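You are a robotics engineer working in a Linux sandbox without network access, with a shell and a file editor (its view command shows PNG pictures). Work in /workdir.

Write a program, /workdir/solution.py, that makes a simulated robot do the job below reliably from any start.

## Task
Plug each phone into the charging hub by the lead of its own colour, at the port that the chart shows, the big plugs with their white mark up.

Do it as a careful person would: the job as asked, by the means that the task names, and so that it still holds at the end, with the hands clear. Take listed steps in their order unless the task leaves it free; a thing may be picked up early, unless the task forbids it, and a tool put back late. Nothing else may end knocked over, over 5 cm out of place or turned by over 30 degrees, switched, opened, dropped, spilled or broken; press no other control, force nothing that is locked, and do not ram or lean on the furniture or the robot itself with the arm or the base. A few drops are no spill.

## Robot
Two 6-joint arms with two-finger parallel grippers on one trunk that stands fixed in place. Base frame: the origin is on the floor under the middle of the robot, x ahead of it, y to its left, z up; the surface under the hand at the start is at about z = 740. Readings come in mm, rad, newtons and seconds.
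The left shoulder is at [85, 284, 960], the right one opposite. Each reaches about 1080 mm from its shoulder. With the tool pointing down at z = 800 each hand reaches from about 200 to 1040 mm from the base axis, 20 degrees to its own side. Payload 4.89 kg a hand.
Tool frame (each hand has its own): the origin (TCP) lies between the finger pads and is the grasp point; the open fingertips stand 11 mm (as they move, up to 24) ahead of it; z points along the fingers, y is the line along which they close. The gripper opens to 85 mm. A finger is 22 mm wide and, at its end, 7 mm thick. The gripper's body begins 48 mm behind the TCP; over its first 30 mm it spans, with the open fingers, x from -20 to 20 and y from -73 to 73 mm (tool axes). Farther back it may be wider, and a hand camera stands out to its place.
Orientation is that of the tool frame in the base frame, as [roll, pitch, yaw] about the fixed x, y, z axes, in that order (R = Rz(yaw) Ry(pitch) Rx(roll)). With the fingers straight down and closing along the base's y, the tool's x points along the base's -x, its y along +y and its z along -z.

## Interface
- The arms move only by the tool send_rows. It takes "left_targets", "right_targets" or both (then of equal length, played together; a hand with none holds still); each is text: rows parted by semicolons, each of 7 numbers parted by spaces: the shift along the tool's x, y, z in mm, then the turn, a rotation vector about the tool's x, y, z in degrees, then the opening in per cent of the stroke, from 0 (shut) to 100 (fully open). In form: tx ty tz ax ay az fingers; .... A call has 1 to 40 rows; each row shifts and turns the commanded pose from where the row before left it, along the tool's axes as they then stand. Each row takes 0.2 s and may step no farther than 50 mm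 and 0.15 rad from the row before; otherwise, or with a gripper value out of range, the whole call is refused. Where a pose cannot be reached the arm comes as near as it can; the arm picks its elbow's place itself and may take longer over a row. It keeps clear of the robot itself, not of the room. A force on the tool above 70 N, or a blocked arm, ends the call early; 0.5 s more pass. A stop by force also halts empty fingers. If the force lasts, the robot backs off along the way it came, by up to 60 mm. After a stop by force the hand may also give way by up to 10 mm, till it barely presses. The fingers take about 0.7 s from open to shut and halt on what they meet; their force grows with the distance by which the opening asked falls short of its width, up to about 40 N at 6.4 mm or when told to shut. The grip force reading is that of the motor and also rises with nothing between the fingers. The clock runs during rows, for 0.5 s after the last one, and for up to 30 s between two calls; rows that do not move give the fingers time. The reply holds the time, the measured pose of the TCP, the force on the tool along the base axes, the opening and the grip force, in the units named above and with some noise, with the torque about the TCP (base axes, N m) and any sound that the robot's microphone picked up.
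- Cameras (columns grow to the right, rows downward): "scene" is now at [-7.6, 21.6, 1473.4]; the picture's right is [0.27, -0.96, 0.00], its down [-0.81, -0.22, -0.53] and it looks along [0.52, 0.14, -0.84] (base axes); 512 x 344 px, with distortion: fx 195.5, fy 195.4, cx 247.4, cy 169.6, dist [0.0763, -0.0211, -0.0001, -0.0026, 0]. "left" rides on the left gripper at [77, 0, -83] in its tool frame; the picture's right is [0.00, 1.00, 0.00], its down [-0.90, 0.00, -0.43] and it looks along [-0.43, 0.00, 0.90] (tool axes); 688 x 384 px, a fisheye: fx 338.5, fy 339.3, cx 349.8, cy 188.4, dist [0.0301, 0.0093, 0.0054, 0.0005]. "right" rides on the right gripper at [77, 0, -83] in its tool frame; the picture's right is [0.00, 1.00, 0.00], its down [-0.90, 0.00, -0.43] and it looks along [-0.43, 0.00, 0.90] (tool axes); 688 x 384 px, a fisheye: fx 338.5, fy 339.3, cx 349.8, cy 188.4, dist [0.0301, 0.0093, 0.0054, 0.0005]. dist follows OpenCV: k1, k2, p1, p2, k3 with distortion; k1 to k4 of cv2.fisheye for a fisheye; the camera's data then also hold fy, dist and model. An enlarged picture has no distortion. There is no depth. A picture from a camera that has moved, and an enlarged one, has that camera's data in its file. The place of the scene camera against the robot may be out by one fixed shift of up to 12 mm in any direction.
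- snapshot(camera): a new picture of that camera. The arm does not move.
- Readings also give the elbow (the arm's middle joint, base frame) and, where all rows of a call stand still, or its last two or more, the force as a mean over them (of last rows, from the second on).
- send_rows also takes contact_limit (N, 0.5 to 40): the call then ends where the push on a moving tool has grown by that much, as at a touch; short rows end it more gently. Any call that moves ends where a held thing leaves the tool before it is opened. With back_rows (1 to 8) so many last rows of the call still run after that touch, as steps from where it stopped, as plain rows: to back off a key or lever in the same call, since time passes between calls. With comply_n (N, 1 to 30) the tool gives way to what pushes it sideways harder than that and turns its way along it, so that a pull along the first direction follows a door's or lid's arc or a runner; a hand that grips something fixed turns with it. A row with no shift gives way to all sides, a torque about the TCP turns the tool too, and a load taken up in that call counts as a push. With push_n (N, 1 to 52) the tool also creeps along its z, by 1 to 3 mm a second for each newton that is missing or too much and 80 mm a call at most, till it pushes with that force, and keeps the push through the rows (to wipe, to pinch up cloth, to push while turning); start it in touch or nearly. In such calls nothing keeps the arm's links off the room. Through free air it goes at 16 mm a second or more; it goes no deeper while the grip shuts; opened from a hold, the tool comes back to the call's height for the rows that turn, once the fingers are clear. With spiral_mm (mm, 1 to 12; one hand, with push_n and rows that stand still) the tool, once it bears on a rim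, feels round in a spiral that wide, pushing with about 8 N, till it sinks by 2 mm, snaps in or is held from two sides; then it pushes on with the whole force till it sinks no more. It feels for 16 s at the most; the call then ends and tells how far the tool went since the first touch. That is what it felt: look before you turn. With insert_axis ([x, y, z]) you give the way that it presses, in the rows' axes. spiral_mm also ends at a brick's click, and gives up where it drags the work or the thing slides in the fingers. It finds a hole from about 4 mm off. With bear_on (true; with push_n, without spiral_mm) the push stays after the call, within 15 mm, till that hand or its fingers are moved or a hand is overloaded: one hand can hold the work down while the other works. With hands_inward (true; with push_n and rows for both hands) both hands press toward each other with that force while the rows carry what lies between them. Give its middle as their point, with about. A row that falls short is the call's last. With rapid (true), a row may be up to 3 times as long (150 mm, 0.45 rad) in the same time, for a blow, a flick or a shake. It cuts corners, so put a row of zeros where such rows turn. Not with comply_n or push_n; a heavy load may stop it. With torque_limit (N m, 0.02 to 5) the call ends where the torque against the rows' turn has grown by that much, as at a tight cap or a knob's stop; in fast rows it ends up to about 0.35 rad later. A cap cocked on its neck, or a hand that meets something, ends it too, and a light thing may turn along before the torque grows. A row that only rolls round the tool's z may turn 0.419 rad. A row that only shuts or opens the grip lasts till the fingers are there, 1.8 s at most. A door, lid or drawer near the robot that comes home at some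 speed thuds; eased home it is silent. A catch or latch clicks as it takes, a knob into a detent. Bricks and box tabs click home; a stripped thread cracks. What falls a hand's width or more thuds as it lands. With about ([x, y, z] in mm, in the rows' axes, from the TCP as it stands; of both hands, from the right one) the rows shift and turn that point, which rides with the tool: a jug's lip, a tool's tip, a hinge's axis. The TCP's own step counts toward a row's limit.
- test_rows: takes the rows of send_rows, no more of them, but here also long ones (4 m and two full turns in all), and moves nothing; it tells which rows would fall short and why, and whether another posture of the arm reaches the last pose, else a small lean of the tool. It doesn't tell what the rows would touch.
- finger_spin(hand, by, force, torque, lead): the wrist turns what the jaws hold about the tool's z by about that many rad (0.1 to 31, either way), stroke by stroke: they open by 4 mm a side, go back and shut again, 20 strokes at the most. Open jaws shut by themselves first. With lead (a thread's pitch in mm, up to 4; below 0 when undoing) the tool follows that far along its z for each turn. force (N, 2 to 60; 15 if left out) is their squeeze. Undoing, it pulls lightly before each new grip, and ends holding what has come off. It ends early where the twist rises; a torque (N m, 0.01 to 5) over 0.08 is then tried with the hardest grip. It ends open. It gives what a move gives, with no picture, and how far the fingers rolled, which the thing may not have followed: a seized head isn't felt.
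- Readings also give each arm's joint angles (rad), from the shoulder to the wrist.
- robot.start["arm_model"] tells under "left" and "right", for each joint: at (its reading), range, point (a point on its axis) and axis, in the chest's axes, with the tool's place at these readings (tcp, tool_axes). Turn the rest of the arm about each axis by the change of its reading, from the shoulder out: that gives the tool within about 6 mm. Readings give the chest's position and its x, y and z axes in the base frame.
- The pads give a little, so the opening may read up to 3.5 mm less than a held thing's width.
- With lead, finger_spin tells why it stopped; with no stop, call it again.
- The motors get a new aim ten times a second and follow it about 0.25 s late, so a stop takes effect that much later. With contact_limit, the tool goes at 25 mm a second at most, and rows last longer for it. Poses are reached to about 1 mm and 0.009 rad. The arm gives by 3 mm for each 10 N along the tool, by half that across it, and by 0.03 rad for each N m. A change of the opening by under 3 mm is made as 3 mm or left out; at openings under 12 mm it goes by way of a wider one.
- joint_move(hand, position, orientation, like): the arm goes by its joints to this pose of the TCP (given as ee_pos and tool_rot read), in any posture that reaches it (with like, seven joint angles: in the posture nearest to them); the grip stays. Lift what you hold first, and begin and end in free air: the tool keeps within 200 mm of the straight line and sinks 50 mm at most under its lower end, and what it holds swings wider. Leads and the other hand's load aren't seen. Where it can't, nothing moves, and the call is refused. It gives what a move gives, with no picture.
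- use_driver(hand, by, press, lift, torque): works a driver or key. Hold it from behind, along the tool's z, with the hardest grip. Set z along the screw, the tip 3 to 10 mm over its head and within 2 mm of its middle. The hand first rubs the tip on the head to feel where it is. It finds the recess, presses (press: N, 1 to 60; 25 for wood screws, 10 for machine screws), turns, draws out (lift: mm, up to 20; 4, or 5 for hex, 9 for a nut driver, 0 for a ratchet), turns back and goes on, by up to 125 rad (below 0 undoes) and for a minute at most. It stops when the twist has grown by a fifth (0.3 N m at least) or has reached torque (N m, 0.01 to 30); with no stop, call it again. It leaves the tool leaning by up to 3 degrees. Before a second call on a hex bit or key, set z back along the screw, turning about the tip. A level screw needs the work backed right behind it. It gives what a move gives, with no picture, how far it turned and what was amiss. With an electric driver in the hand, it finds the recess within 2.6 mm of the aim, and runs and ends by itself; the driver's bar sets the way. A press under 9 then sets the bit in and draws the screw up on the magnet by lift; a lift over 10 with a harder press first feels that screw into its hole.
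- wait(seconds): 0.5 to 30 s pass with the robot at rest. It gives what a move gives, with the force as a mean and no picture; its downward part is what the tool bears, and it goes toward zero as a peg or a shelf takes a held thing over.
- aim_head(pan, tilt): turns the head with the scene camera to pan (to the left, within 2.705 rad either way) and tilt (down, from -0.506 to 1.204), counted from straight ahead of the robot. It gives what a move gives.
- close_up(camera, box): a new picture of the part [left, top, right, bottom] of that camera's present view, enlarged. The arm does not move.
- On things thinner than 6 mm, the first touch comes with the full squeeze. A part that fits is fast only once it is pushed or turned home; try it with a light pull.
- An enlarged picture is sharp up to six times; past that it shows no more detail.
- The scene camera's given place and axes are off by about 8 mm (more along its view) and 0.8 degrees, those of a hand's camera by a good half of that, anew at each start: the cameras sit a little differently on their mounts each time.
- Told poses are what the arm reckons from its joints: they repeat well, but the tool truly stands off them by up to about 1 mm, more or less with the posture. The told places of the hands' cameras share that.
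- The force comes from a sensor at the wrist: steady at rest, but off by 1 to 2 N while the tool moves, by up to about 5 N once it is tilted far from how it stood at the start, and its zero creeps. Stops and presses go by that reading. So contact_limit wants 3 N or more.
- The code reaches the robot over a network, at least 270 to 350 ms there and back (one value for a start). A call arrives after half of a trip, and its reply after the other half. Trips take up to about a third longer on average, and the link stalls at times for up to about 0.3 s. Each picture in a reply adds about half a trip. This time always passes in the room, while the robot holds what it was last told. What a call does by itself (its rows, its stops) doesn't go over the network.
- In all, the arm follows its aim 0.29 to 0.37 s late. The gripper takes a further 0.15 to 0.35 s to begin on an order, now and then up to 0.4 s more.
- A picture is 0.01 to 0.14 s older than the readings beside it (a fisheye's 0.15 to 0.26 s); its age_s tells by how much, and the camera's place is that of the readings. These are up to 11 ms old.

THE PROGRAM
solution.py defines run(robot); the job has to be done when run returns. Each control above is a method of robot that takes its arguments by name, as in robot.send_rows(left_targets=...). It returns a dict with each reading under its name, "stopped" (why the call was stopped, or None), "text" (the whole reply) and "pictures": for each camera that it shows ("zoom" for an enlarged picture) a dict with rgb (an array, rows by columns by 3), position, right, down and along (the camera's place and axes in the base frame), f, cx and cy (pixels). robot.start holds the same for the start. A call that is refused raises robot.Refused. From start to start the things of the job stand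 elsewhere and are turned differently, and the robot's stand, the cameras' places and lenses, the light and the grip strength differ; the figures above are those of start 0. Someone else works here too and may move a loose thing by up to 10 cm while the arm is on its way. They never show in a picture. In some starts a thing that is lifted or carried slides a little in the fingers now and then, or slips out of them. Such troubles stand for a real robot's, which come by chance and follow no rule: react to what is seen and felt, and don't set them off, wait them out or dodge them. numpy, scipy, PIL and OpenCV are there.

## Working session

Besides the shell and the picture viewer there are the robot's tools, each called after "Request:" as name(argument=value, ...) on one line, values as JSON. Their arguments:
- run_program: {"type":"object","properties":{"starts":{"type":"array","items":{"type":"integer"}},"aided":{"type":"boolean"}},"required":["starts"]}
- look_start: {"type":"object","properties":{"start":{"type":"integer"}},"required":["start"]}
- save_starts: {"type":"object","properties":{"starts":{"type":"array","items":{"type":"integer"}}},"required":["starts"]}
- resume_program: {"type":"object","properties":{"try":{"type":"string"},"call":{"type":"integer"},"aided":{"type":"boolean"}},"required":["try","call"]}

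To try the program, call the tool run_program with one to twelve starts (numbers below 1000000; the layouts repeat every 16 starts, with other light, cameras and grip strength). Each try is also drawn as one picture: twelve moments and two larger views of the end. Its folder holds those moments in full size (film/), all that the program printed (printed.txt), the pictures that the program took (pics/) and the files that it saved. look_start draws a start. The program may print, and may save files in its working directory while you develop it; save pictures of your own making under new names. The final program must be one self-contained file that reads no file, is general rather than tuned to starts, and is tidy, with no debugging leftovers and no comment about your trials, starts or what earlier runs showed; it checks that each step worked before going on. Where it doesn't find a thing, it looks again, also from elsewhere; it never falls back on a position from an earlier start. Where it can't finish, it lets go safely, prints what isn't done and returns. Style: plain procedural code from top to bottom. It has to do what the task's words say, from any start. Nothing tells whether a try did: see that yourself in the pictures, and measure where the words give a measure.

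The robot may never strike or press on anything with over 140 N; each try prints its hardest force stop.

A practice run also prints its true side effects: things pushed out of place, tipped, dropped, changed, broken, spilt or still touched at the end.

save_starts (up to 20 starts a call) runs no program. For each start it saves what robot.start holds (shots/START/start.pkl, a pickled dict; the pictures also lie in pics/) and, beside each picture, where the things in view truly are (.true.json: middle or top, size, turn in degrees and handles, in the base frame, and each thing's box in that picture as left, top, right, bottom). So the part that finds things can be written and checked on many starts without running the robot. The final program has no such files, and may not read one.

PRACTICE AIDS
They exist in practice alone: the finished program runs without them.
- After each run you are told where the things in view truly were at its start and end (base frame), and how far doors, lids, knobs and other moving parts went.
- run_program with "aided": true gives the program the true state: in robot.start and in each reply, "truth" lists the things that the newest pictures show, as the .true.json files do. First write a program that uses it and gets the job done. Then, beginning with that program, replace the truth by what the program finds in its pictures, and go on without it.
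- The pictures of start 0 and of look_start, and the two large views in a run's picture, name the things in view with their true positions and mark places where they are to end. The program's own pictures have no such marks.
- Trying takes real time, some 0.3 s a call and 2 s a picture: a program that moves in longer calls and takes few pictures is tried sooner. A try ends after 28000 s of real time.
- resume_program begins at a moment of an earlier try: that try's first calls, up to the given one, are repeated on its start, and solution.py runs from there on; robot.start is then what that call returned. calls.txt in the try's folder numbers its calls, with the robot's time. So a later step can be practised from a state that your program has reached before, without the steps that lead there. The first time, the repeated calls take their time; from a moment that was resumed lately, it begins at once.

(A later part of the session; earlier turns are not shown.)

```bash
cd /workdir && cat src/a_head.py src/b_see.py
```

```text
"""Plug each phone into the charging hub by the lead of its own colour.

The chart is read with the head camera. Each hand camera is calibrated on the
numbers on the hub. Then the leads are done one at a time. A lead is lifted by
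its big plug till it hangs free of the others, and is laid out again on top of
them on the way to the hub. Each plug is measured in the fingers, pushed home
and then looked at.

Lengths are in mm and angles in degrees. A pose is a pair (point, axes), with
the axes as columns. A plug's x axis runs toward its tongue and its z axis
through the white mark. The row frame has its origin on the mat under the
hub's middle socket, x into the sockets and y to the left.
"""
from collections import Counter
from itertools import combinations, permutations, product

import cv2
import numpy as np
from scipy.ndimage import binary_fill_holes, binary_opening, label as label_parts, map_coordinates
from scipy.optimize import least_squares, linear_sum_assignment
from scipy.spatial.distance import cdist
from scipy.spatial.transform import Rotation

HANDS = ("left", "right")
SIDE = {"left": 1, "right": -1}
UP = np.array([0.0, 0.0, 1.0])
FINGERS_DOWN = np.diag([-1.0, 1.0, -1.0])
TIP_AHEAD = 23.8          # fingertips ahead of the TCP, nearly shut
FINGER_WIDTH = 22.0
FINGER_THICKNESS = 7.0
STROKE = 85.0
REACH_MIDDLE = np.array([60.0, 420.0, 700.0])  # of the left hand's reach with the fingers down
REACH = (300.0, 885.0)    # least and most
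WRIST_RANGE = 125.0
TRUNK_CLEARANCE = 257.0
OUT_OF_REACH = "out of reach"
PARKING = np.array([420.0, 520.0, 1060.0])
TRAVEL_HEIGHT = 85.0      # of the fingertips over the mat
CARRY_HEIGHT = 60.0
HANG_HEIGHT = 465.0       # of the TCP over the mat
LIFT_FORCE = 7.0
UNPLUG_FORCE = 40.0
TURN_OVER_LEAN = 50.0     # of the hand as it lets go of a plug that is to roll over
GRIP_BACK = {"big": 2.0, "small": 2.5}  # the pads' middle behind the plug's

ON_EDGE = 33.0            # roll from which a plug is taken by its faces
FLUSH_GAP = 0.3           # between a plug's body and the socket's face, from which it is pushed again
SEATED_GAP = 1.5          # at most, for a plug that goes no farther
MOST_TRIES = 16           # at one lead
MOST_CLUTTER = 20.0       # mm2 of other cords under the fingers

# Where a plug is aimed in turn, to the left of and above the socket's middle.
AIMS = ((0, 0.4), (0, 1.4), (0, -0.9), (1.3, 0.4), (-1.3, 0.4))
SURVEY_SHIFTS = ((0, 0, 0), (-40, 120, 20), (-40, -120, 20), (40, 0, -40))

# Where the head looks (x and z in the row frame), and half the width of its view in focal lengths.
CHART_VIEWS = ((200, 150, 0.33), (200, 170, 0.25), (250, 150, 0.42), (150, 120, 0.3), (300, 200, 0.5))

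# Hand, and its camera's y and z in the row frame.
PHONE_VIEWS = (("right", -230, 330), ("left", 190, 330), ("left", 0, 400), ("left", 330, 380), ("right", -330, 380))

# Yaw and pitch of the tool, and the camera's distance from the hub's numbers.
CALIBRATION_VIEWS = ((0, 5, 260), (30, 20, 220), (25, 42, 200), (0, 45, 190), (-30, 25, 220), (-25, 0, 230),
                     (0, 25, 200), (15, 5, 240), (-20, 42, 220), (0, 15, 280))

# Hue from, hue to, least saturation.
COLOURS = {"red": (-25, 15, 0.45), "orange": (15, 38, 0.58), "yellow": (38, 70, 0.45),
           "blue": (195, 245, 0.42), "purple": (250, 310, 0.30)}
LABEL = {name: i + 1 for i, name in enumerate(COLOURS)}
HIGHLIGHT = 0.88          # the cameras squeeze what is brighter than this
MAT_TINT = np.array([0.70, 1.0, 0.81])
SEARCH_MIDDLE = np.array([600.0, 0.0, 740.0])  # on the table, ahead of the robot

HUB_HEIGHT = 56.4
PORT_PITCH = 36.0
DIGITS_BEHIND = 17.5      # numbers on the hub's top, behind its face
DIGITS_SPAN = 143.6       # from the middle of the first number to that of the last
SOCKET_HEIGHT = 32.0
PHONE_TOP = 37.8
PHONE_HALF = (71.0, 35.0)

# Half sizes of the body, length of the tongue, half sizes of the tongue and of the socket's rim.
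PLUGS = {"big": {"half": np.array([13.0, 8.5, 4.55]), "tongue": 9.0, "blade": (6.0, 2.2), "rim": (7.0, 3.15)},
         "small": {"half": np.array([12.0, 6.5, 4.05]), "tongue": 6.6, "blade": (4.15, 1.3), "rim": (5.15, 2.25)}}
MATE = {"big": "small", "small": "big"}
CURL = {"big": 1, "small": -1}  # a slack cord with the mark up bends to the right on its way to the big plug
EDGE_RADIUS = 2.1
SLEEVE = (9.0, 3.43, 2.6)  # length and radii of the sleeve behind the body
CORD_RADIUS = 2.0
CORD_LENGTH = 370.0
HANGING_LENGTH = 402.0    # from a held plug down to the tip of its mate
PAY_OUT = 140.0           # laid straight, before the hand turns toward its goal
HANGING_BEHIND = 70.0     # the hanging cord behind the held plug
MARK_HALF = (6.05, 3.03)
OUTLINE_STEP = 0.5

# How a lead is laid into a loop that has the mark up, by the part that is held. First the headings that the
# way may have; then, seen along the way, x, y and heading of the held part, of the big plug and of the loop's far side.
LOOPS = {"big": ((75, 90, 105, 120, 135), (80, -185, -115), (80, -185, -115), (-62, -27, 0), (150, -90, 0)),
         "small": ((-75, -90, -105, -120), (10, 165, 150), (-62, 27, 165), (60, 0, 0), (130, 80, 0)),
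         "cord to big": ((75, 90, 105), (330, 0, -90), (170, -50, 180), (170, 55, 0), (300, -50, 0)),
         "cord to small": ((-75, -90, -105), (330, 0, 90), (170, -50, 180), (170, 55, 0), (300, -50, 0))}


# ---------------------------------------------------------------- geometry

def axes_of(yaw=0.0, pitch=0.0, roll=0.0):
    """Axes whose x is turned left by yaw and raised by pitch."""
    return Rotation.from_euler("ZYX", [yaw, -pitch, roll], degrees=True).as_matrix()


def angles_of(axes):
    yaw, pitch, roll = Rotation.from_matrix(axes).as_euler("ZYX", degrees=True)
    return yaw, -pitch, roll


def wrapped(angle):
    return (angle + 180.0) % 360.0 - 180.0


def unit(vector):
    return vector / np.linalg.norm(vector)


def distance(one, other):
    return np.linalg.norm(one - other)


def chained(outer, inner):
    return outer[0] + outer[1] @ inner[0], outer[1] @ inner[1]


def inverse(pose):
    return -pose[1].T @ pose[0], pose[1].T


def level(pose):
    return pose[0], axes_of(angles_of(pose[1])[0])


def from_frame(pose, points):
    return pose[0] + np.asarray(points, float) @ pose[1].T


def to_frame(pose, points):
    return (np.asarray(points, float) - pose[0]) @ pose[1]


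def shifted(pose, shift):
    return from_frame(pose, shift), pose[1]


def nudged(pose, change):
    """The pose shifted and turned (rotation vector, degrees) along its own axes."""
    turn = Rotation.from_rotvec(change[3:6], degrees=True).as_matrix()
    return chained(pose, (np.asarray(change[:3], float), turn))


def grid_of(half_x, half_y, step):
    """Plane coordinates of a picture that has x upward and y to the left."""
    x = -np.arange(-round(half_x / step), round(half_x / step) + 1) * step
    y = -np.arange(-round(half_y / step), round(half_y / step) + 1) * step
    return np.stack(np.broadcast_arrays(x[:, None], y[None, :], 0.0), axis=-1)


# ---------------------------------------------------------------- pictures

def camera_pose(picture):
    left, _, right = np.linalg.svd(np.array([picture[k] for k in ("right", "down", "along")]).T)
    return np.array(picture["position"], float), left @ right


def view_of(picture, mount):
    """An enlarged picture with its colours evened out and its camera's pose."""
    told = camera_pose(picture)
    rgb = picture["rgb"].astype(np.float32) / 255
    rgb += np.maximum(rgb - HIGHLIGHT, 0)
    hue, saturation, value = cv2.split(cv2.cvtColor(rgb, cv2.COLOR_RGB2HSV))
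    mat = (hue > 100) & (hue < 175) & (saturation > 0.12) & (value > 0.12)
    tint = np.median(rgb[mat], axis=0) if mat.mean() > 0.08 else 0.6 * MAT_TINT
    rgb *= np.clip(MAT_TINT * tint[1] / tint, 0.88, 1.12)
    return {"rgb": rgb, "labels": colour_labels(rgb, tint[1]), "mat": np.uint8(mat), "told": told,
            "pose": nudged(told, mount), "f": picture["f"], "centre": np.array([picture["cx"], picture["cy"]])}


def colour_labels(rgb, mat_brightness):
    """The colour of lead that each pixel has, or 0. What is much brighter than the mat may look paler."""
    hue, saturation, value = cv2.split(cv2.cvtColor(cv2.GaussianBlur(rgb, (0, 0), 0.7), cv2.COLOR_RGB2HSV))
    hue = np.where(hue > 330, hue - 360, hue)
    paling = np.interp(value / mat_brightness, [1.15, 1.4], [1.0, 0.7])
    labels = np.zeros(hue.shape, np.uint8)
    for name, (low, high, least) in COLOURS.items():
        mask = (hue >= low) & (hue < high) & (saturation > least * paling) & (value * saturation > 0.09)
        labels[binary_opening(mask, np.ones((2, 2)))] = LABEL[name]
    return labels


def project(view, points):
    local = to_frame(view["pose"], points)
    return local[..., :2] / np.maximum(local[..., 2:], 1.0) * view["f"] + view["centre"]


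def pixel_size(view, point):
    return distance(point, view["pose"][0]) / view["f"]


def flattened(view, image, plane, grid):
    """The image as it lies on a plane, and where the view covers that plane."""
    pixels = project(view, from_frame(plane, grid)).astype(np.float32)
    size = np.array(image.shape[1::-1])
    covered = ((pixels >= 0) & (pixels <= size - 1)).all(axis=-1)
    mode = cv2.INTER_NEAREST if image.dtype == np.uint8 else cv2.INTER_LINEAR
    return cv2.remap(image, pixels[..., 0], pixels[..., 1], mode), covered


def crossing(views, points):
    """The point where the cameras' rays through these points meet, and by how much they miss it."""
    origins = [view["pose"][0] for view in views]
    across = [np.eye(3) - np.outer(unit(p - o), unit(p - o)) for o, p in zip(origins, points)]
    point = np.linalg.solve(sum(across), sum(a @ o for a, o in zip(across, origins)))
    return point, max(np.linalg.norm(a @ (point - o)) for a, o in zip(across, origins))


def best_match(image, pattern):
    """Best correlation of the pattern, and its offset (up, left) from the image's middle in pixels."""
    grain = np.indices(image.shape).sum(axis=0) % 2 * 0.02
    scores = cv2.matchTemplate(np.float32(image + grain), np.float32(pattern), cv2.TM_CCOEFF_NORMED)
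    peak = np.array(np.unravel_index(np.argmax(scores), scores.shape))
    offset = (np.array(scores.shape) - 1) / 2 - peak
    for axis, line in enumerate((scores[:, peak[1]], scores[peak[0], :])):
        if 0 < peak[axis] < len(line) - 1:
            before, top, after = line[peak[axis] - 1:peak[axis] + 2]
            offset[axis] -= 0.5 * (before - after) / min(before - 2 * top + after, -1e-9)
    return float(scores.max()), offset


def find_pattern(view, image, plane, reach, yaws, pattern, step):
    """Slide and turn a pattern over a plane. Gives the best score and the pattern's pose."""
    grid = grid_of(*((np.array(pattern.shape) - 1) / 2 * step + reach), step)
    best = -1.0, plane
    for yaw in yaws:
        turned = nudged(plane, [0, 0, 0, 0, 0, yaw])
        score, offset = best_match(flattened(view, image, turned, grid)[0], pattern)
        if score > best[0]:
            best = score, (from_frame(turned, [*(offset * step), 0]), turned[1])
    return best


# ---------------------------------------------------------------- hub, phones and chart

def find_digits(view, plane, reach, yaws):
    """Pose of the row of five white numbers on the hub's black top, or None."""
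    x, y, _ = np.moveaxis(grid_of(18, 92, 2.0), -1, 0)
    pattern = (abs(x) < 12) & (abs((y + PORT_PITCH / 2) % PORT_PITCH - PORT_PITCH / 2) < 8) & (abs(y) < 85)
    white = view["rgb"].min(axis=2)
    blur = 2.5 / pixel_size(view, plane[0])
    pattern = cv2.GaussianBlur(pattern.astype(np.float32), (0, 0), 1.2)
    score, pose = find_pattern(view, cv2.GaussianBlur(white, (0, 0), blur), plane, np.array(reach), yaws, pattern, 2.0)
    return pose if score > 0.62 else None


def glyph_of(mask):
    """The shape of a printed sign as a unit vector, whatever its size."""
    box = mask[rows.min():rows.max() + 1, columns.min():columns.max() + 1].astype(np.float32)
    glyph = cv2.GaussianBlur(cv2.resize(box, (20, 28), interpolation=cv2.INTER_AREA), (0, 0), 1.0).ravel()
    return unit(glyph - glyph.mean())


def hub_digits(view, plane):
    """Middle, foot and shape of each number on the hub, from left to right; None unless all five show."""
    grid = grid_of(17, 92, 0.2)
    white, covered = flattened(view, view["rgb"].min(axis=2), plane, grid)
    bright = white > np.percentile(white[covered], [30, 95]).mean()
    _, parts, stats, _ = cv2.connectedComponentsWithStats(bright.astype(np.uint8))
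    inside = cv2.erode(covered.astype(np.uint8), np.ones((5, 5)), borderValue=0) > 0
    digits = []
    for part in np.argsort(stats[:, 0]):
        mask = parts == part
        if part and 100 < stats[part, 4] * 0.04 < 400 and inside[mask].all():
            middle = grid[mask].mean(axis=0)
            foot = [grid[mask][:, 0].min(), middle[1], 0]
            digits.append((from_frame(plane, middle), from_frame(plane, foot), glyph_of(mask)))
    return digits if len(digits) == 5 else None


def fit_mount(views, sightings):
    """The camera's error on its mount that makes all views agree on where the five numbers are."""
    pixels = [project(view, points) for view, points in zip(views, sightings)]

    def misfit(x):
        points = x[6:].reshape(5, 3)
        errors = [x[:3] / 50, x[3:6] / 5, [3 * (distance(points[0], points[4]) - DIGITS_SPAN)]]
        for view, seen in zip(views, pixels):
            moved = dict(view, pose=nudged(view["told"], x[:6]))
            errors.append((project(moved, points) - seen).ravel() * pixel_size(view, points[2]))
        return np.concatenate(errors)

    fit = least_squares(misfit, np.r_[np.zeros(6), np.mean(sightings, axis=0).ravel()], method="lm")
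    return fit.x[:6], fit.x[6:].reshape(5, 3), float(np.sqrt(np.mean(fit.fun ** 2)))


def find_phone(view, colour, row):
    """Pose of the socket in the near end of the phone with a rim of this colour, or None."""
    mask = (view["labels"] == LABEL[colour]).astype(np.float32)
    plane = shifted(row, [PHONE_HALF[0], 0, PHONE_TOP])
    stages = (2.0, 2.0, (70, 430), range(-12, 13, 6)), (0.5, 1.0, (6, 6), np.arange(-4, 4.1, 0.5))
    for step, blur, reach, yaws in stages:
        x, y, _ = np.moveaxis(abs(grid_of(PHONE_HALF[0] + 6, PHONE_HALF[1] + 6, step)), -1, 0)
        depth = np.hypot(np.maximum(x - PHONE_HALF[0] + 11, 0), np.maximum(y - PHONE_HALF[1] + 11, 0)) - 11
        pattern = np.exp(-0.5 * ((depth + 1.5) / (1 + blur)) ** 2)
        smooth = cv2.GaussianBlur(mask, (0, 0), blur / pixel_size(view, plane[0]))
        score, plane = find_pattern(view, smooth, plane, np.array(reach), yaws, pattern, step)
    if score < 0.55:
        return None
    return shifted(plane, [-PHONE_HALF[0], 0, SOCKET_HEIGHT - PHONE_TOP])


def find_rim(view, socket, kind, reach):
    """Where the light rim of an empty socket appears on the socket's face, or None."""
    half_y, half_z = PLUGS[kind]["rim"]
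    z, y, _ = np.moveaxis(abs(grid_of(half_z + 1.5, half_y + 1.5, 0.1)), -1, 0)
    pattern = np.exp(-0.5 * (np.maximum(y - half_y, z - half_z) / 0.4) ** 2)
    face = socket[0], socket[1][:, [2, 1, 0]] * [1, 1, -1]
    white = view["rgb"].min(axis=2)
    size = 2 * int(1.2 / pixel_size(view, socket[0])) + 1
    lines = cv2.morphologyEx(white, cv2.MORPH_TOPHAT, np.ones((size, size)))
    score, pose = find_pattern(view, lines, face, np.array([reach, reach]), [0], pattern, 0.1)
    return pose[0] if score > 0.5 else None


def chart_lines(view):
    """The two ends of the chart's straight line of each colour, or None."""
    rgb = cv2.GaussianBlur(view["rgb"], (0, 0), 1.0)
    ink = rgb / np.maximum(cv2.morphologyEx(rgb, cv2.MORPH_CLOSE, np.ones((21, 21))), 0.05)
    _, parts = cv2.connectedComponents(np.uint8(np.ptp(ink, axis=2) > 0.2))
    white, lines = rgb.min(axis=2), []
    paper = np.percentile(white, 90)
    for part in np.flatnonzero(np.bincount(parts.ravel())[1:] > 60) + 1:
        points = np.argwhere(parts == part)[:, ::-1]
        middle = points.mean(axis=0)
        _, spread, directions = np.linalg.svd(points - middle, full_matrices=False)
        along = (points - middle) @ directions[0]
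        beside = middle + np.outer([-0.1, 0.1], directions[1]) * np.ptp(along)
        if spread[0] > 8 * spread[1] and map_coordinates(white, beside.T[::-1], order=1).min() > 0.75 * paper:
            hue = cv2.cvtColor(ink[parts == part].mean(axis=0)[None, None], cv2.COLOR_RGB2HSV)[0, 0, 0]
            lines.append((np.ptp(along), hue, middle + np.outer([along.min(), along.max()], directions[0])))
    lines = sorted(lines, key=lambda line: -line[0])[:len(COLOURS)]
    if len(lines) < len(COLOURS) or lines[-1][0] < 0.8 * lines[0][0]:
        return None
    misfits = [[wrapped(hue - (low + high) / 2) ** 2 for _, hue, _ in lines] for low, high, _ in COLOURS.values()]
    return [lines[i][2] for i in linear_sum_assignment(misfits)[1]]


def read_chart(view, glyphs):
    """For each colour, which of the hub's numbers ends its line of the chart; None if unsure."""
    lines = chart_lines(view)
    if lines is None:
        return None
    up = np.sign(view["pose"][1][2, 1])
    lines = np.array([line[np.argsort(-up * line[:, 0])] for line in lines])
    column = np.linalg.svd(lines[:, 1] - lines[:, 1].mean(axis=0))[2][0]
    column *= -up * np.sign(column[1])
    grey = view["rgb"].mean(axis=2)
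    likeness = []
    for start, end in lines:
        right, down = (end - start) / 300, column * distance(end, start) / 300
        strip = cv2.warpAffine(grey, np.c_[right, down, end - 55 * down], (400, 110),
                               flags=cv2.INTER_CUBIC | cv2.WARP_INVERSE_MAP, borderMode=cv2.BORDER_REPLICATE)
        ink = strip < np.percentile(strip[:, 20:250], [4, 80]).mean()
        _, parts, stats, _ = cv2.connectedComponentsWithStats(ink.astype(np.uint8))
        letters = [i for i, (left, top, width, height, area) in enumerate(stats)
                   if area > 350 and width > 22 and 40 < height < 85 and 0 < top < 110 - height and left + width < 400]
        if len(letters) < 3:
            return None
        likeness.append(np.array(glyphs) @ glyph_of(parts == max(letters, key=lambda i: stats[i, 0])))
    likeness = np.array(likeness)
    rows, ports = linear_sum_assignment(-likeness)
    if (likeness.argmax(axis=1) != ports).any() or likeness[rows, ports].min() < 0.6:
        return None
    return dict(zip(COLOURS, ports))
```

```bash
cd /workdir && cat src/c_plug.py src/d_move.py
```

```text
# ---------------------------------------------------------------- plugs

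def spot_plugs(labels, colour, plane, grid, most):
    """Likely plugs of a colour in a flattened label picture, as (score, pose), the best first."""
    step = grid[0, 0, 0] - grid[1, 0, 0]
    own = labels == LABEL[colour]
    holes, _ = label_parts(binary_fill_holes(own) & ~own)
    own |= (holes > 0) & (np.bincount(holes.ravel())[holes] * step ** 2 < 130)
    evidence = np.float32(np.where(own, 1, np.where(labels > 0, 0, -1)))
    around = grid_of(32, 32, step)
    yaws = np.arange(-180, 180, 10)
    scores = []
    for yaw in yaws:
        x, y, _ = np.moveaxis(around @ axes_of(yaw), -1, 0)
        y = abs(y)
        body = (abs(x) < 11.5) * np.clip(7.5 - y, 0, 3)
        cord = (x < -11.5) & (x > -28) & (y < 2)
        empty = (x > 15) & (x < 22) & (y < 7) | (x > -28) & (x < 15) & (y > np.where(x < -15, 5.5, 10.5)) & (y < 13)
        pattern = 0.55 * body / body.sum() + 0.15 * cord / cord.sum() - 0.3 * empty / empty.sum()
        scores.append(cv2.filter2D(evidence, -1, np.float32(pattern), borderType=cv2.BORDER_REPLICATE))
    best, turn = np.max(scores, axis=0), np.argmax(scores, axis=0)
    found = []
    while len(found) < most and best.max() > 0.55:
        peak = np.unravel_index(np.argmax(best), best.shape)
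        pose = grid[peak], axes_of(yaws[turn[peak]])
        found.append((float(best[peak]), chained(plane, pose)))
        best[(abs(to_frame(pose, grid) + [5, 0, 0]) < [25, 10, 1]).all(axis=-1)] = 0
    return found


def box_corners(low, high):
    return np.array(list(product(*zip(low, high))), float)


def plug_pieces(kind):
    """Points on the convex pieces of a plug: body, sleeve, start of the cord, white mark and tongue."""
    half = PLUGS[kind]["half"]
    a, b = np.radians(np.mgrid[0:91:22.5, 0:91:22.5]).reshape(2, -1)
    corner = half - EDGE_RADIUS + EDGE_RADIUS * np.c_[np.cos(a) * np.cos(b), np.cos(a) * np.sin(b), np.sin(a)]
    body = (corner[:, None] * box_corners([-1] * 3, [1] * 3)).reshape(-1, 3)
    turn = np.radians(np.arange(0, 360, 15))
    rings = [np.c_[np.full(len(turn), -half[0] - behind), radius * np.cos(turn), radius * np.sin(turn)]
             for behind, radius in ((0, SLEEVE[1]), (SLEEVE[0], SLEEVE[2]), (0, CORD_RADIUS), (30, CORD_RADIUS))]
    mark = box_corners([-MARK_HALF[0], -MARK_HALF[1], half[2]], [*MARK_HALF, half[2] + 0.05])
    blade = np.array(PLUGS[kind]["blade"])
    tongue = box_corners([half[0], *-blade], [half[0] + PLUGS[kind]["tongue"], *blade])
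    return body, np.vstack(rings[:2]), np.vstack(rings[2:]), mark, tongue


def outside(view, piece, pixels):
    """How far (mm) each pixel lies outside the outline of a convex piece."""
    corners = project(view, piece)
    hull = corners[cv2.convexHull(np.float32(corners), returnPoints=False)[:, 0]]
    edges = np.roll(hull, -1, axis=0) - hull
    normals = edges[:, ::-1] * [1, -1] / np.maximum(np.linalg.norm(edges, axis=1, keepdims=True), 1e-9)
    beyond = (pixels @ normals.T - (hull @ normals.T).max(axis=0)).max(axis=1)
    return beyond * pixel_size(view, piece.mean(axis=0))


def outline_near(view, colour, point, hidden=()):
    """Pixels on the edge of a colour round a point, but not where another lead or a hiding piece makes that edge."""
    own = np.uint8(view["labels"] == LABEL[colour])
    size = pixel_size(view, point)
    others = np.uint8((view["labels"] > 0) & (own == 0))
    others = cv2.morphologyEx(others, cv2.MORPH_OPEN, np.ones((2 * int(0.6 / size) + 1,) * 2))
    free = cv2.distanceTransform(1 - others, cv2.DIST_L2, 3) * size > 1.0
    free[[0, -1]] = free[:, [0, -1]] = False
    contours, _ = cv2.findContours(own, cv2.RETR_LIST, cv2.CHAIN_APPROX_NONE)
    lines = [line[::max(1, round(OUTLINE_STEP / size)), 0] for line in contours if len(line) * size > 12]
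    pixels = np.vstack([np.zeros((0, 2), int)] + lines)
    keep = free[pixels[:, 1], pixels[:, 0]] & (np.linalg.norm(pixels - project(view, point), axis=1) * size < 27)
    for piece in hidden:
        keep &= outside(view, piece, pixels) > 0.7
    return sharpened(view, own, pixels[keep], max(3.5, 0.5 / size))


def sharpened(view, mask, pixels, reach):
    """Pixels on the edge of a mask, moved across it to where the colour changes most."""
    smooth = cv2.GaussianBlur(np.float32(mask), (0, 0), 2.5)
    normals = np.stack([slope[pixels[:, 1], pixels[:, 0]] for slope in np.gradient(smooth)[::-1]], axis=1)
    normals /= np.linalg.norm(normals, axis=1, keepdims=True) + 1e-9
    steps = np.linspace(-reach, reach, 15)
    x, y = np.moveaxis(pixels[:, None] + steps[:, None] * normals[:, None], -1, 0)
    colours = np.stack([map_coordinates(view["rgb"][..., i], [y, x], order=1) for i in range(3)], axis=-1)
    change = (np.diff(colours, axis=1) ** 2).sum(axis=-1) ** 2 + 1e-12
    return pixels + (change @ (steps[1:] + steps[:-1]) / 2 / change.sum(axis=1))[:, None] * normals


def outline_errors(view, pixels, kind, pieces, pose):
    """How far (mm) the pixels lie outside the coloured part of a plug in this pose."""
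    body, sleeve, cord, mark, tongue = (from_frame(pose, piece) for piece in pieces)
    errors = np.min([outside(view, piece, pixels) for piece in (body, sleeve, cord)], axis=0)
    if kind == "big":
        errors = np.maximum(errors, -outside(view, mark, pixels))
    if to_frame(pose, view["pose"][0])[0] > PLUGS[kind]["half"][0]:
        errors = np.maximum(errors, -outside(view, tongue, pixels))
    return errors


def fit_plug(views, outlines, kind, guess, doubt):
    """The plug's pose that fits the outlines best, and how much of them (mm) it explains.

    The doubt tells how far the pose may be from the guess. Each view may be out by a little shift of its own.
    """
    pieces = plug_pieces(kind)
    sizes = [pixel_size(view, guess[0]) for view in views]
    doubt = np.r_[doubt, 0.08, [0.3] * 2 * len(views)]

    def errors(x):
        pose = nudged(guess, x)
        shifts = x[7:].reshape(-1, 2) * (len(views) > 1)
        return np.concatenate([outline_errors(view, pixels + shift / size, kind, pieces, pose)
                               for view, pixels, shift, size in zip(views, outlines, shifts, sizes)]) - x[6]

    def misfit(x, scale):
        error = errors(x)
        return np.r_[np.sign(error) * np.sqrt(np.log1p((error / scale) ** 2)), 2.5 * x / doubt]

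    x = np.zeros(len(doubt))
    for scale in (1.5, 0.5, 0.2):
        x = least_squares(misfit, x, args=(scale,), x_scale=np.minimum(doubt, 5), max_nfev=15, ftol=1e-3).x
    return nudged(guess, x), OUTLINE_STEP * float(np.exp(-0.5 * (errors(x) / 0.15) ** 2).sum())


def mark_shows(view, pose):
    """Whether the white mark is seen where a big plug in this pose has it."""
    top = shifted(pose, [0, 0, PLUGS["big"]["half"][2]])
    rgb, _ = flattened(view, view["rgb"], top, grid_of(5, 2, 0.5))
    return (rgb.min(axis=2) > 0.75 * rgb.max(axis=2)).mean() > 0.3 and to_frame(top, view["pose"][0])[2] > 0


def bare_tongue(view, kind, pose):
    """How much (mm) of the grey tongue is seen between the body of a plug and its socket."""
    half, blade = PLUGS[kind]["half"], PLUGS[kind]["blade"]
    rgb, _ = flattened(view, view["rgb"], shifted(pose, [half[0] + 2, 0, blade[1]]), grid_of(2, blade[0], 0.1))
    grey = rgb.min(axis=2)
    return 0.1 * ((grey > 0.65 * rgb.max(axis=2)) & (grey > np.median(grey[:10]) + 0.1)).sum(axis=0).mean()


def measure_plug(views, colour, kinds, near):
    """Kind and pose of the plug of this colour near a point, from two or more views; None if there is none."""
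    plane, grid = (near, np.eye(3)), grid_of(45, 45, 1.0)
    spots = [spot_plugs(flattened(view, view["labels"], plane, grid)[0], colour, plane, grid, 2) for view in views]
    if not all(spots):
        return None
    poses = [min((pose for _, pose in found), key=lambda pose: distance(pose[0], near)) for found in spots]
    middle, _ = crossing(views, [pose[0] for pose in poses])
    outlines = [outline_near(view, colour, middle) for view in views]
    if min(map(len, outlines)) < 60:
        return None
    fits = [(*fit_plug(views, outlines, kind, (middle, poses[0][1] @ axes_of(roll=roll)), [20] * 3 + [90] * 3), kind)
            for kind in kinds for roll in (0, 60, -60)]
    pose, explained, kind = max(fits, key=lambda fit: fit[1])
    if explained < 30 * len(views):
        return None
    upright = pose[1][2, 2] > 0 if kind == "small" else any(mark_shows(view, pose) for view in views)
    return kind, pose if upright else nudged(pose, [0, 0, 0, 180, 0, 0])


def measure_held(view, colour, kind, tool, width, expected):
    """Pose of the plug between the pads, from the hand's own camera; None if it is not seen there."""
    finger = box_corners([-FINGER_WIDTH / 2, width / 2, -15], [FINGER_WIDTH / 2, width / 2 + 15, TIP_AHEAD])
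    outline = outline_near(view, colour, expected[0], [from_frame(tool, finger * [1, side, 1]) for side in (-1, 1)])
    if len(outline) < 40:
        return None
    fits = [fit_plug([view], [outline], kind, shifted(expected, [shift, 0, 0]), [1.2, 1.2, 0.9, 1.0, 3.0, 1.5])
            for shift in (0, -3, 3)]
    pose, explained = max(fits, key=lambda fit: fit[1] * (1.1 if fit is fits[0] else 1))
    return pose if explained > 22 else None


# ---------------------------------------------------------------- cords

def follow_cord(points, area, plug_pose, length):
    """Poses on a cord, every 4 mm from its plug's sleeve on and with x toward the plug, and whether it shows there.

    The points are where the cord's colour shows; each stands for this area.
    """
    pose, strand = shifted(level(plug_pose), [-21, 0, 0]), []
    for _ in range(21, length, 4):
        ahead = to_frame(pose, points)
        ahead = ahead[(abs(ahead[:, :2] + [4, 0]) < [2, 5]).all(axis=1)]
        shows = len(ahead) * area > 5
        aside = ahead[:, 1].mean() if shows else 0.0
        pose = nudged(pose, [-4, aside, 0, 0, 0, -5 * aside])
        strand.append((pose, shows))
    return strand


def cord_crossings(labels, plane, grid):
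    """Where a cord is cut by another in a flattened label picture, as (upper colour, lower colour, point)."""
    found = []
    for lower in COLOURS:
        count, parts, stats, _ = cv2.connectedComponentsWithStats(np.uint8(labels == LABEL[lower]))
        pieces = [np.argwhere(parts == part) for part in range(1, count) if stats[part, 4] > 25]
        for one, other in combinations(pieces, 2):
            gaps = cdist(one, other)
            ends = np.unravel_index(gaps.argmin(), gaps.shape)
            line = np.int32(np.linspace(one[ends[0]], other[ends[1]], 20).round())
            found += [(upper, lower, from_frame(plane, grid[tuple(line[10])])) for upper in COLOURS
                      if upper != lower and gaps.min() < 40 and (labels[tuple(line.T)] == LABEL[upper]).sum() > 6]
    return found

# ---------------------------------------------------------------- moving and looking

class Stuck(Exception):
    """The job cannot go on."""


def tool_pose(readings, hand):
    axes = Rotation.from_euler("xyz", readings[hand + "_tool_rot"]).as_matrix()
    return np.array(readings[hand + "_ee_pos"], float), axes


def tool_now(job, hand):
    return tool_pose(job["readings"], hand)


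def between(start, end, share):
    """The pose at a share of the way from one pose to another."""
    turn = Rotation.from_matrix(start[1].T @ end[1]).as_rotvec(degrees=True)
    return nudged(start, share * np.r_[to_frame(start, end[0]), turn])


def tool_at(hold, depth):
    """The tool's pose with the fingertips this far below a point of a lead."""
    return chained(hold, (UP * (TIP_AHEAD - depth), FINGERS_DOWN))


def rows_text(path, opening):
    rows = [[*to_frame(a, b[0]), *Rotation.from_matrix(a[1].T @ b[1]).as_rotvec(degrees=True), opening]
            for a, b in zip(path, path[1:])]
    return ";".join(" ".join(f"{number:.4f}" for number in row) for row in rows)


def keep_reply(job, reply):
    job["readings"] = reply
    job["lost"] |= "left the tool" in (reply["stopped"] or "")
    for line in reply["text"].splitlines():
        if line.startswith("heard:"):
            job["heard"] |= {sound for sound in ("snap", "pop") if sound in line}


def move(job, hand, goals, opening=None, step=40.0, rest=2, **limits):
    """Take the TCP through the goals on straight lines. Gives the reason if it was stopped."""
    if opening is not None:
        job["opening"][hand] = 100 * opening / STROKE
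    path = [job["aim"][hand]]
    for goal in goals:
        start = path[-1]
        turn = Rotation.from_matrix(start[1].T @ goal[1]).magnitude()
        count = int(max(distance(goal[0], start[0]) / step, turn / 0.12)) + 1
        path += [between(start, goal, (i + 1) / count) for i in range(count)]
    path += [path[-1]] * rest
    for first in range(0, len(path) - 1, 40):
        part = path[first:first + 41]
        keep_reply(job, job["robot"].send_rows(**{hand + "_targets": rows_text(part, job["opening"][hand])}, **limits))
        reached = tool_now(job, hand)
        if job["readings"]["stopped"]:
            line = [between(a, b, share) for a, b in zip(part, part[1:]) for share in np.linspace(0, 1, 41)]
            gaps = [distance(point, reached[0]) + 30 * distance(axes, reached[1]) for point, axes in line]
            job["aim"][hand] = line[np.argmin(gaps)]
            return job["readings"]["stopped"]
        if distance(reached[0], part[-1][0]) > 12 and np.linalg.norm(job["readings"][hand + "_ft_force"]) < 8:
            job["aim"][hand] = reached
            return OUT_OF_REACH
        job["aim"][hand] = part[-1]
    if np.linalg.norm(job["readings"][hand + "_ft_force"]) < 4:
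        job["aim"][hand] = between(path[-1], reached, 0.3)
    return None


def glide(job, hand, point, yaw):
    """Take the hand to a point and heading so smoothly that what hangs from it hardly swings."""
    start = job["aim"][hand]
    start_yaw = angles_of(start[1] @ FINGERS_DOWN)[0]
    count = int(max(distance(point, start[0]) / 15, abs(yaw - start_yaw) / 4, 18))
    shares = (1 - np.cos(np.linspace(0, np.pi, count + 1)[1:])) / 2
    points, yaws = start[0] + np.outer(shares, point - start[0]), start_yaw + shares * (yaw - start_yaw)
    move(job, hand, list(zip(points, [axes_of(angle) @ FINGERS_DOWN for angle in yaws])))


def raised(pose, height):
    return np.array([*pose[0][:2], max(pose[0][2], height)]), pose[1]


def travel(job, hand, goal, opening=None):
    """Take the empty hand to a pose, well above everything on the table."""
    if job["working"] not in (None, hand):
        park(job, job["working"])
    job["working"] = hand
    height = job["row"][0][2] + TRAVEL_HEIGHT + TIP_AHEAD
    start = job["aim"][hand]
    if start[0][2] < height - 5 and np.linalg.norm((goal[0] - start[0])[:2]) > 10:
        move(job, hand, [raised(start, height)], rest=0)
    stop = move(job, hand, [raised(goal, height), goal], opening)
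    miss = distance(tool_now(job, hand)[0], goal[0])
    if stop or miss > 8:
        job["aim"][hand] = tool_now(job, hand)
    return not stop and miss <= 8


def park(job, hand):
    travel(job, hand, (PARKING * [1, SIDE[hand], 1], FINGERS_DOWN), STROKE)
    job["working"] = None


def strain(hand, point):
    """How near the arm comes to the ends of its reach with the hand at a point; above 1 is out of reach."""
    radius = np.linalg.norm(point - REACH_MIDDLE * [1, SIDE[hand], 1])
    clearance = TRUNK_CLEARANCE + 0.5 * max(-SIDE[hand] * point[1] - 170, 0)
    return max(REACH[0] / radius, radius / REACH[1], clearance / max(point[0], 1))


def in_reach(*points):
    return any(all(strain(hand, point) < 1 for point in points) for hand in HANDS)


def can_reach(job, hand, goals):
    """Whether the tool can come down from above and go through these poses."""
    path = [job["aim"][hand], (goals[0][0] + 150 * UP, FINGERS_DOWN), *goals]
    return "fall short" not in job["robot"].test_rows(**{hand + "_targets": rows_text(path, 100)})["text"]


def best_hand(job, part, poses):
    """The hand that is best placed to hold a part in these poses and has missed it least; None if neither can."""
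    hands = sorted(HANDS, key=lambda hand: (job["faults"][hand, part], max(strain(hand, pose[0]) for pose in poses)))
    return next((hand for hand in hands if can_reach(job, hand, [tool_at(level(pose), 0) for pose in poses])), None)


def put_camera(job, hand, point, yaw=0.0, pitch=0.0):
    """Bring the hand's camera to a point, with the fingers open and leaning forward by pitch."""
    axes = job["row"][1] @ axes_of(yaw, pitch) @ FINGERS_DOWN
    return travel(job, hand, (point - axes @ job["camera"][hand][0], axes), STROKE)


def enlarge(job, camera, box):
    reply = job["robot"].close_up(camera=camera, box=[int(edge) for edge in box])
    return view_of(reply["pictures"]["zoom"], job["mount"][camera])


def look(job, hand, point, half):
    """An enlarged view from the hand's camera of what lies within half of a point."""
    lens = job["robot"].start["pictures"][hand]
    ray = to_frame(nudged(chained(tool_now(job, hand), job["camera"][hand]), job["mount"][hand]), point)
    angle = np.arccos(unit(ray)[2])
    middle = lens["f"] * angle * (1 + lens["dist"][0] * angle ** 2) * unit(ray[:2]) + [lens["cx"], lens["cy"]]
    size = np.array(lens["rgb"].shape[1::-1])
    reach = min(lens["f"] * np.arctan(half / np.linalg.norm(ray)), size.min() / 2)
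    middle = np.clip(middle, reach, size - reach)
    return enlarge(job, hand, [*(middle - reach), *(middle + reach)])


def new_job(robot):
    """All that is known about the job. A plug is named by (colour, kind)."""
    start = robot.start
    tools = {hand: tool_pose(start, hand) for hand in HANDS}
    return {
        "robot": robot,
        "readings": start,                       # the last reply
        "heard": set(),
        "working": None,                         # the hand that is not parked
        "aim": tools,                            # where each hand was told to be
        "opening": dict.fromkeys(HANDS, 100.0),
        "width": None,                           # of the held plug, as it was gripped
        "lost": False,                           # whether it has left the fingers since
        "camera": {hand: chained(inverse(tools[hand]), camera_pose(start["pictures"][hand])) for hand in HANDS},
        "mount": {camera: np.zeros(6) for camera in ("scene", *HANDS)},
        "row": (SEARCH_MIDDLE, np.eye(3)),
        "sockets": {},                           # by plug
        "measured": {},                          # exact sockets, by hand and plug
        "map": None,                             # plane, grid, colour labels and bare mat
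        "crossings": [],
        "loose": {},                             # poses, by plug
        "rolls": Counter(),                      # of the big plugs, by colour
        "pushed": set(),                         # plugs that have been pushed at their sockets
        "seated": {},                            # the hand that did it, by plug
        "unchecked": set(),                      # seated plugs that may have been pulled at since
        "tries": Counter(),                      # by colour
        "faults": Counter(),                     # by part, and by hand and part
        "refused": [],                           # points where a grip failed
        "missed": [],                            # points where a search failed
        "searches": 0,
    }
```

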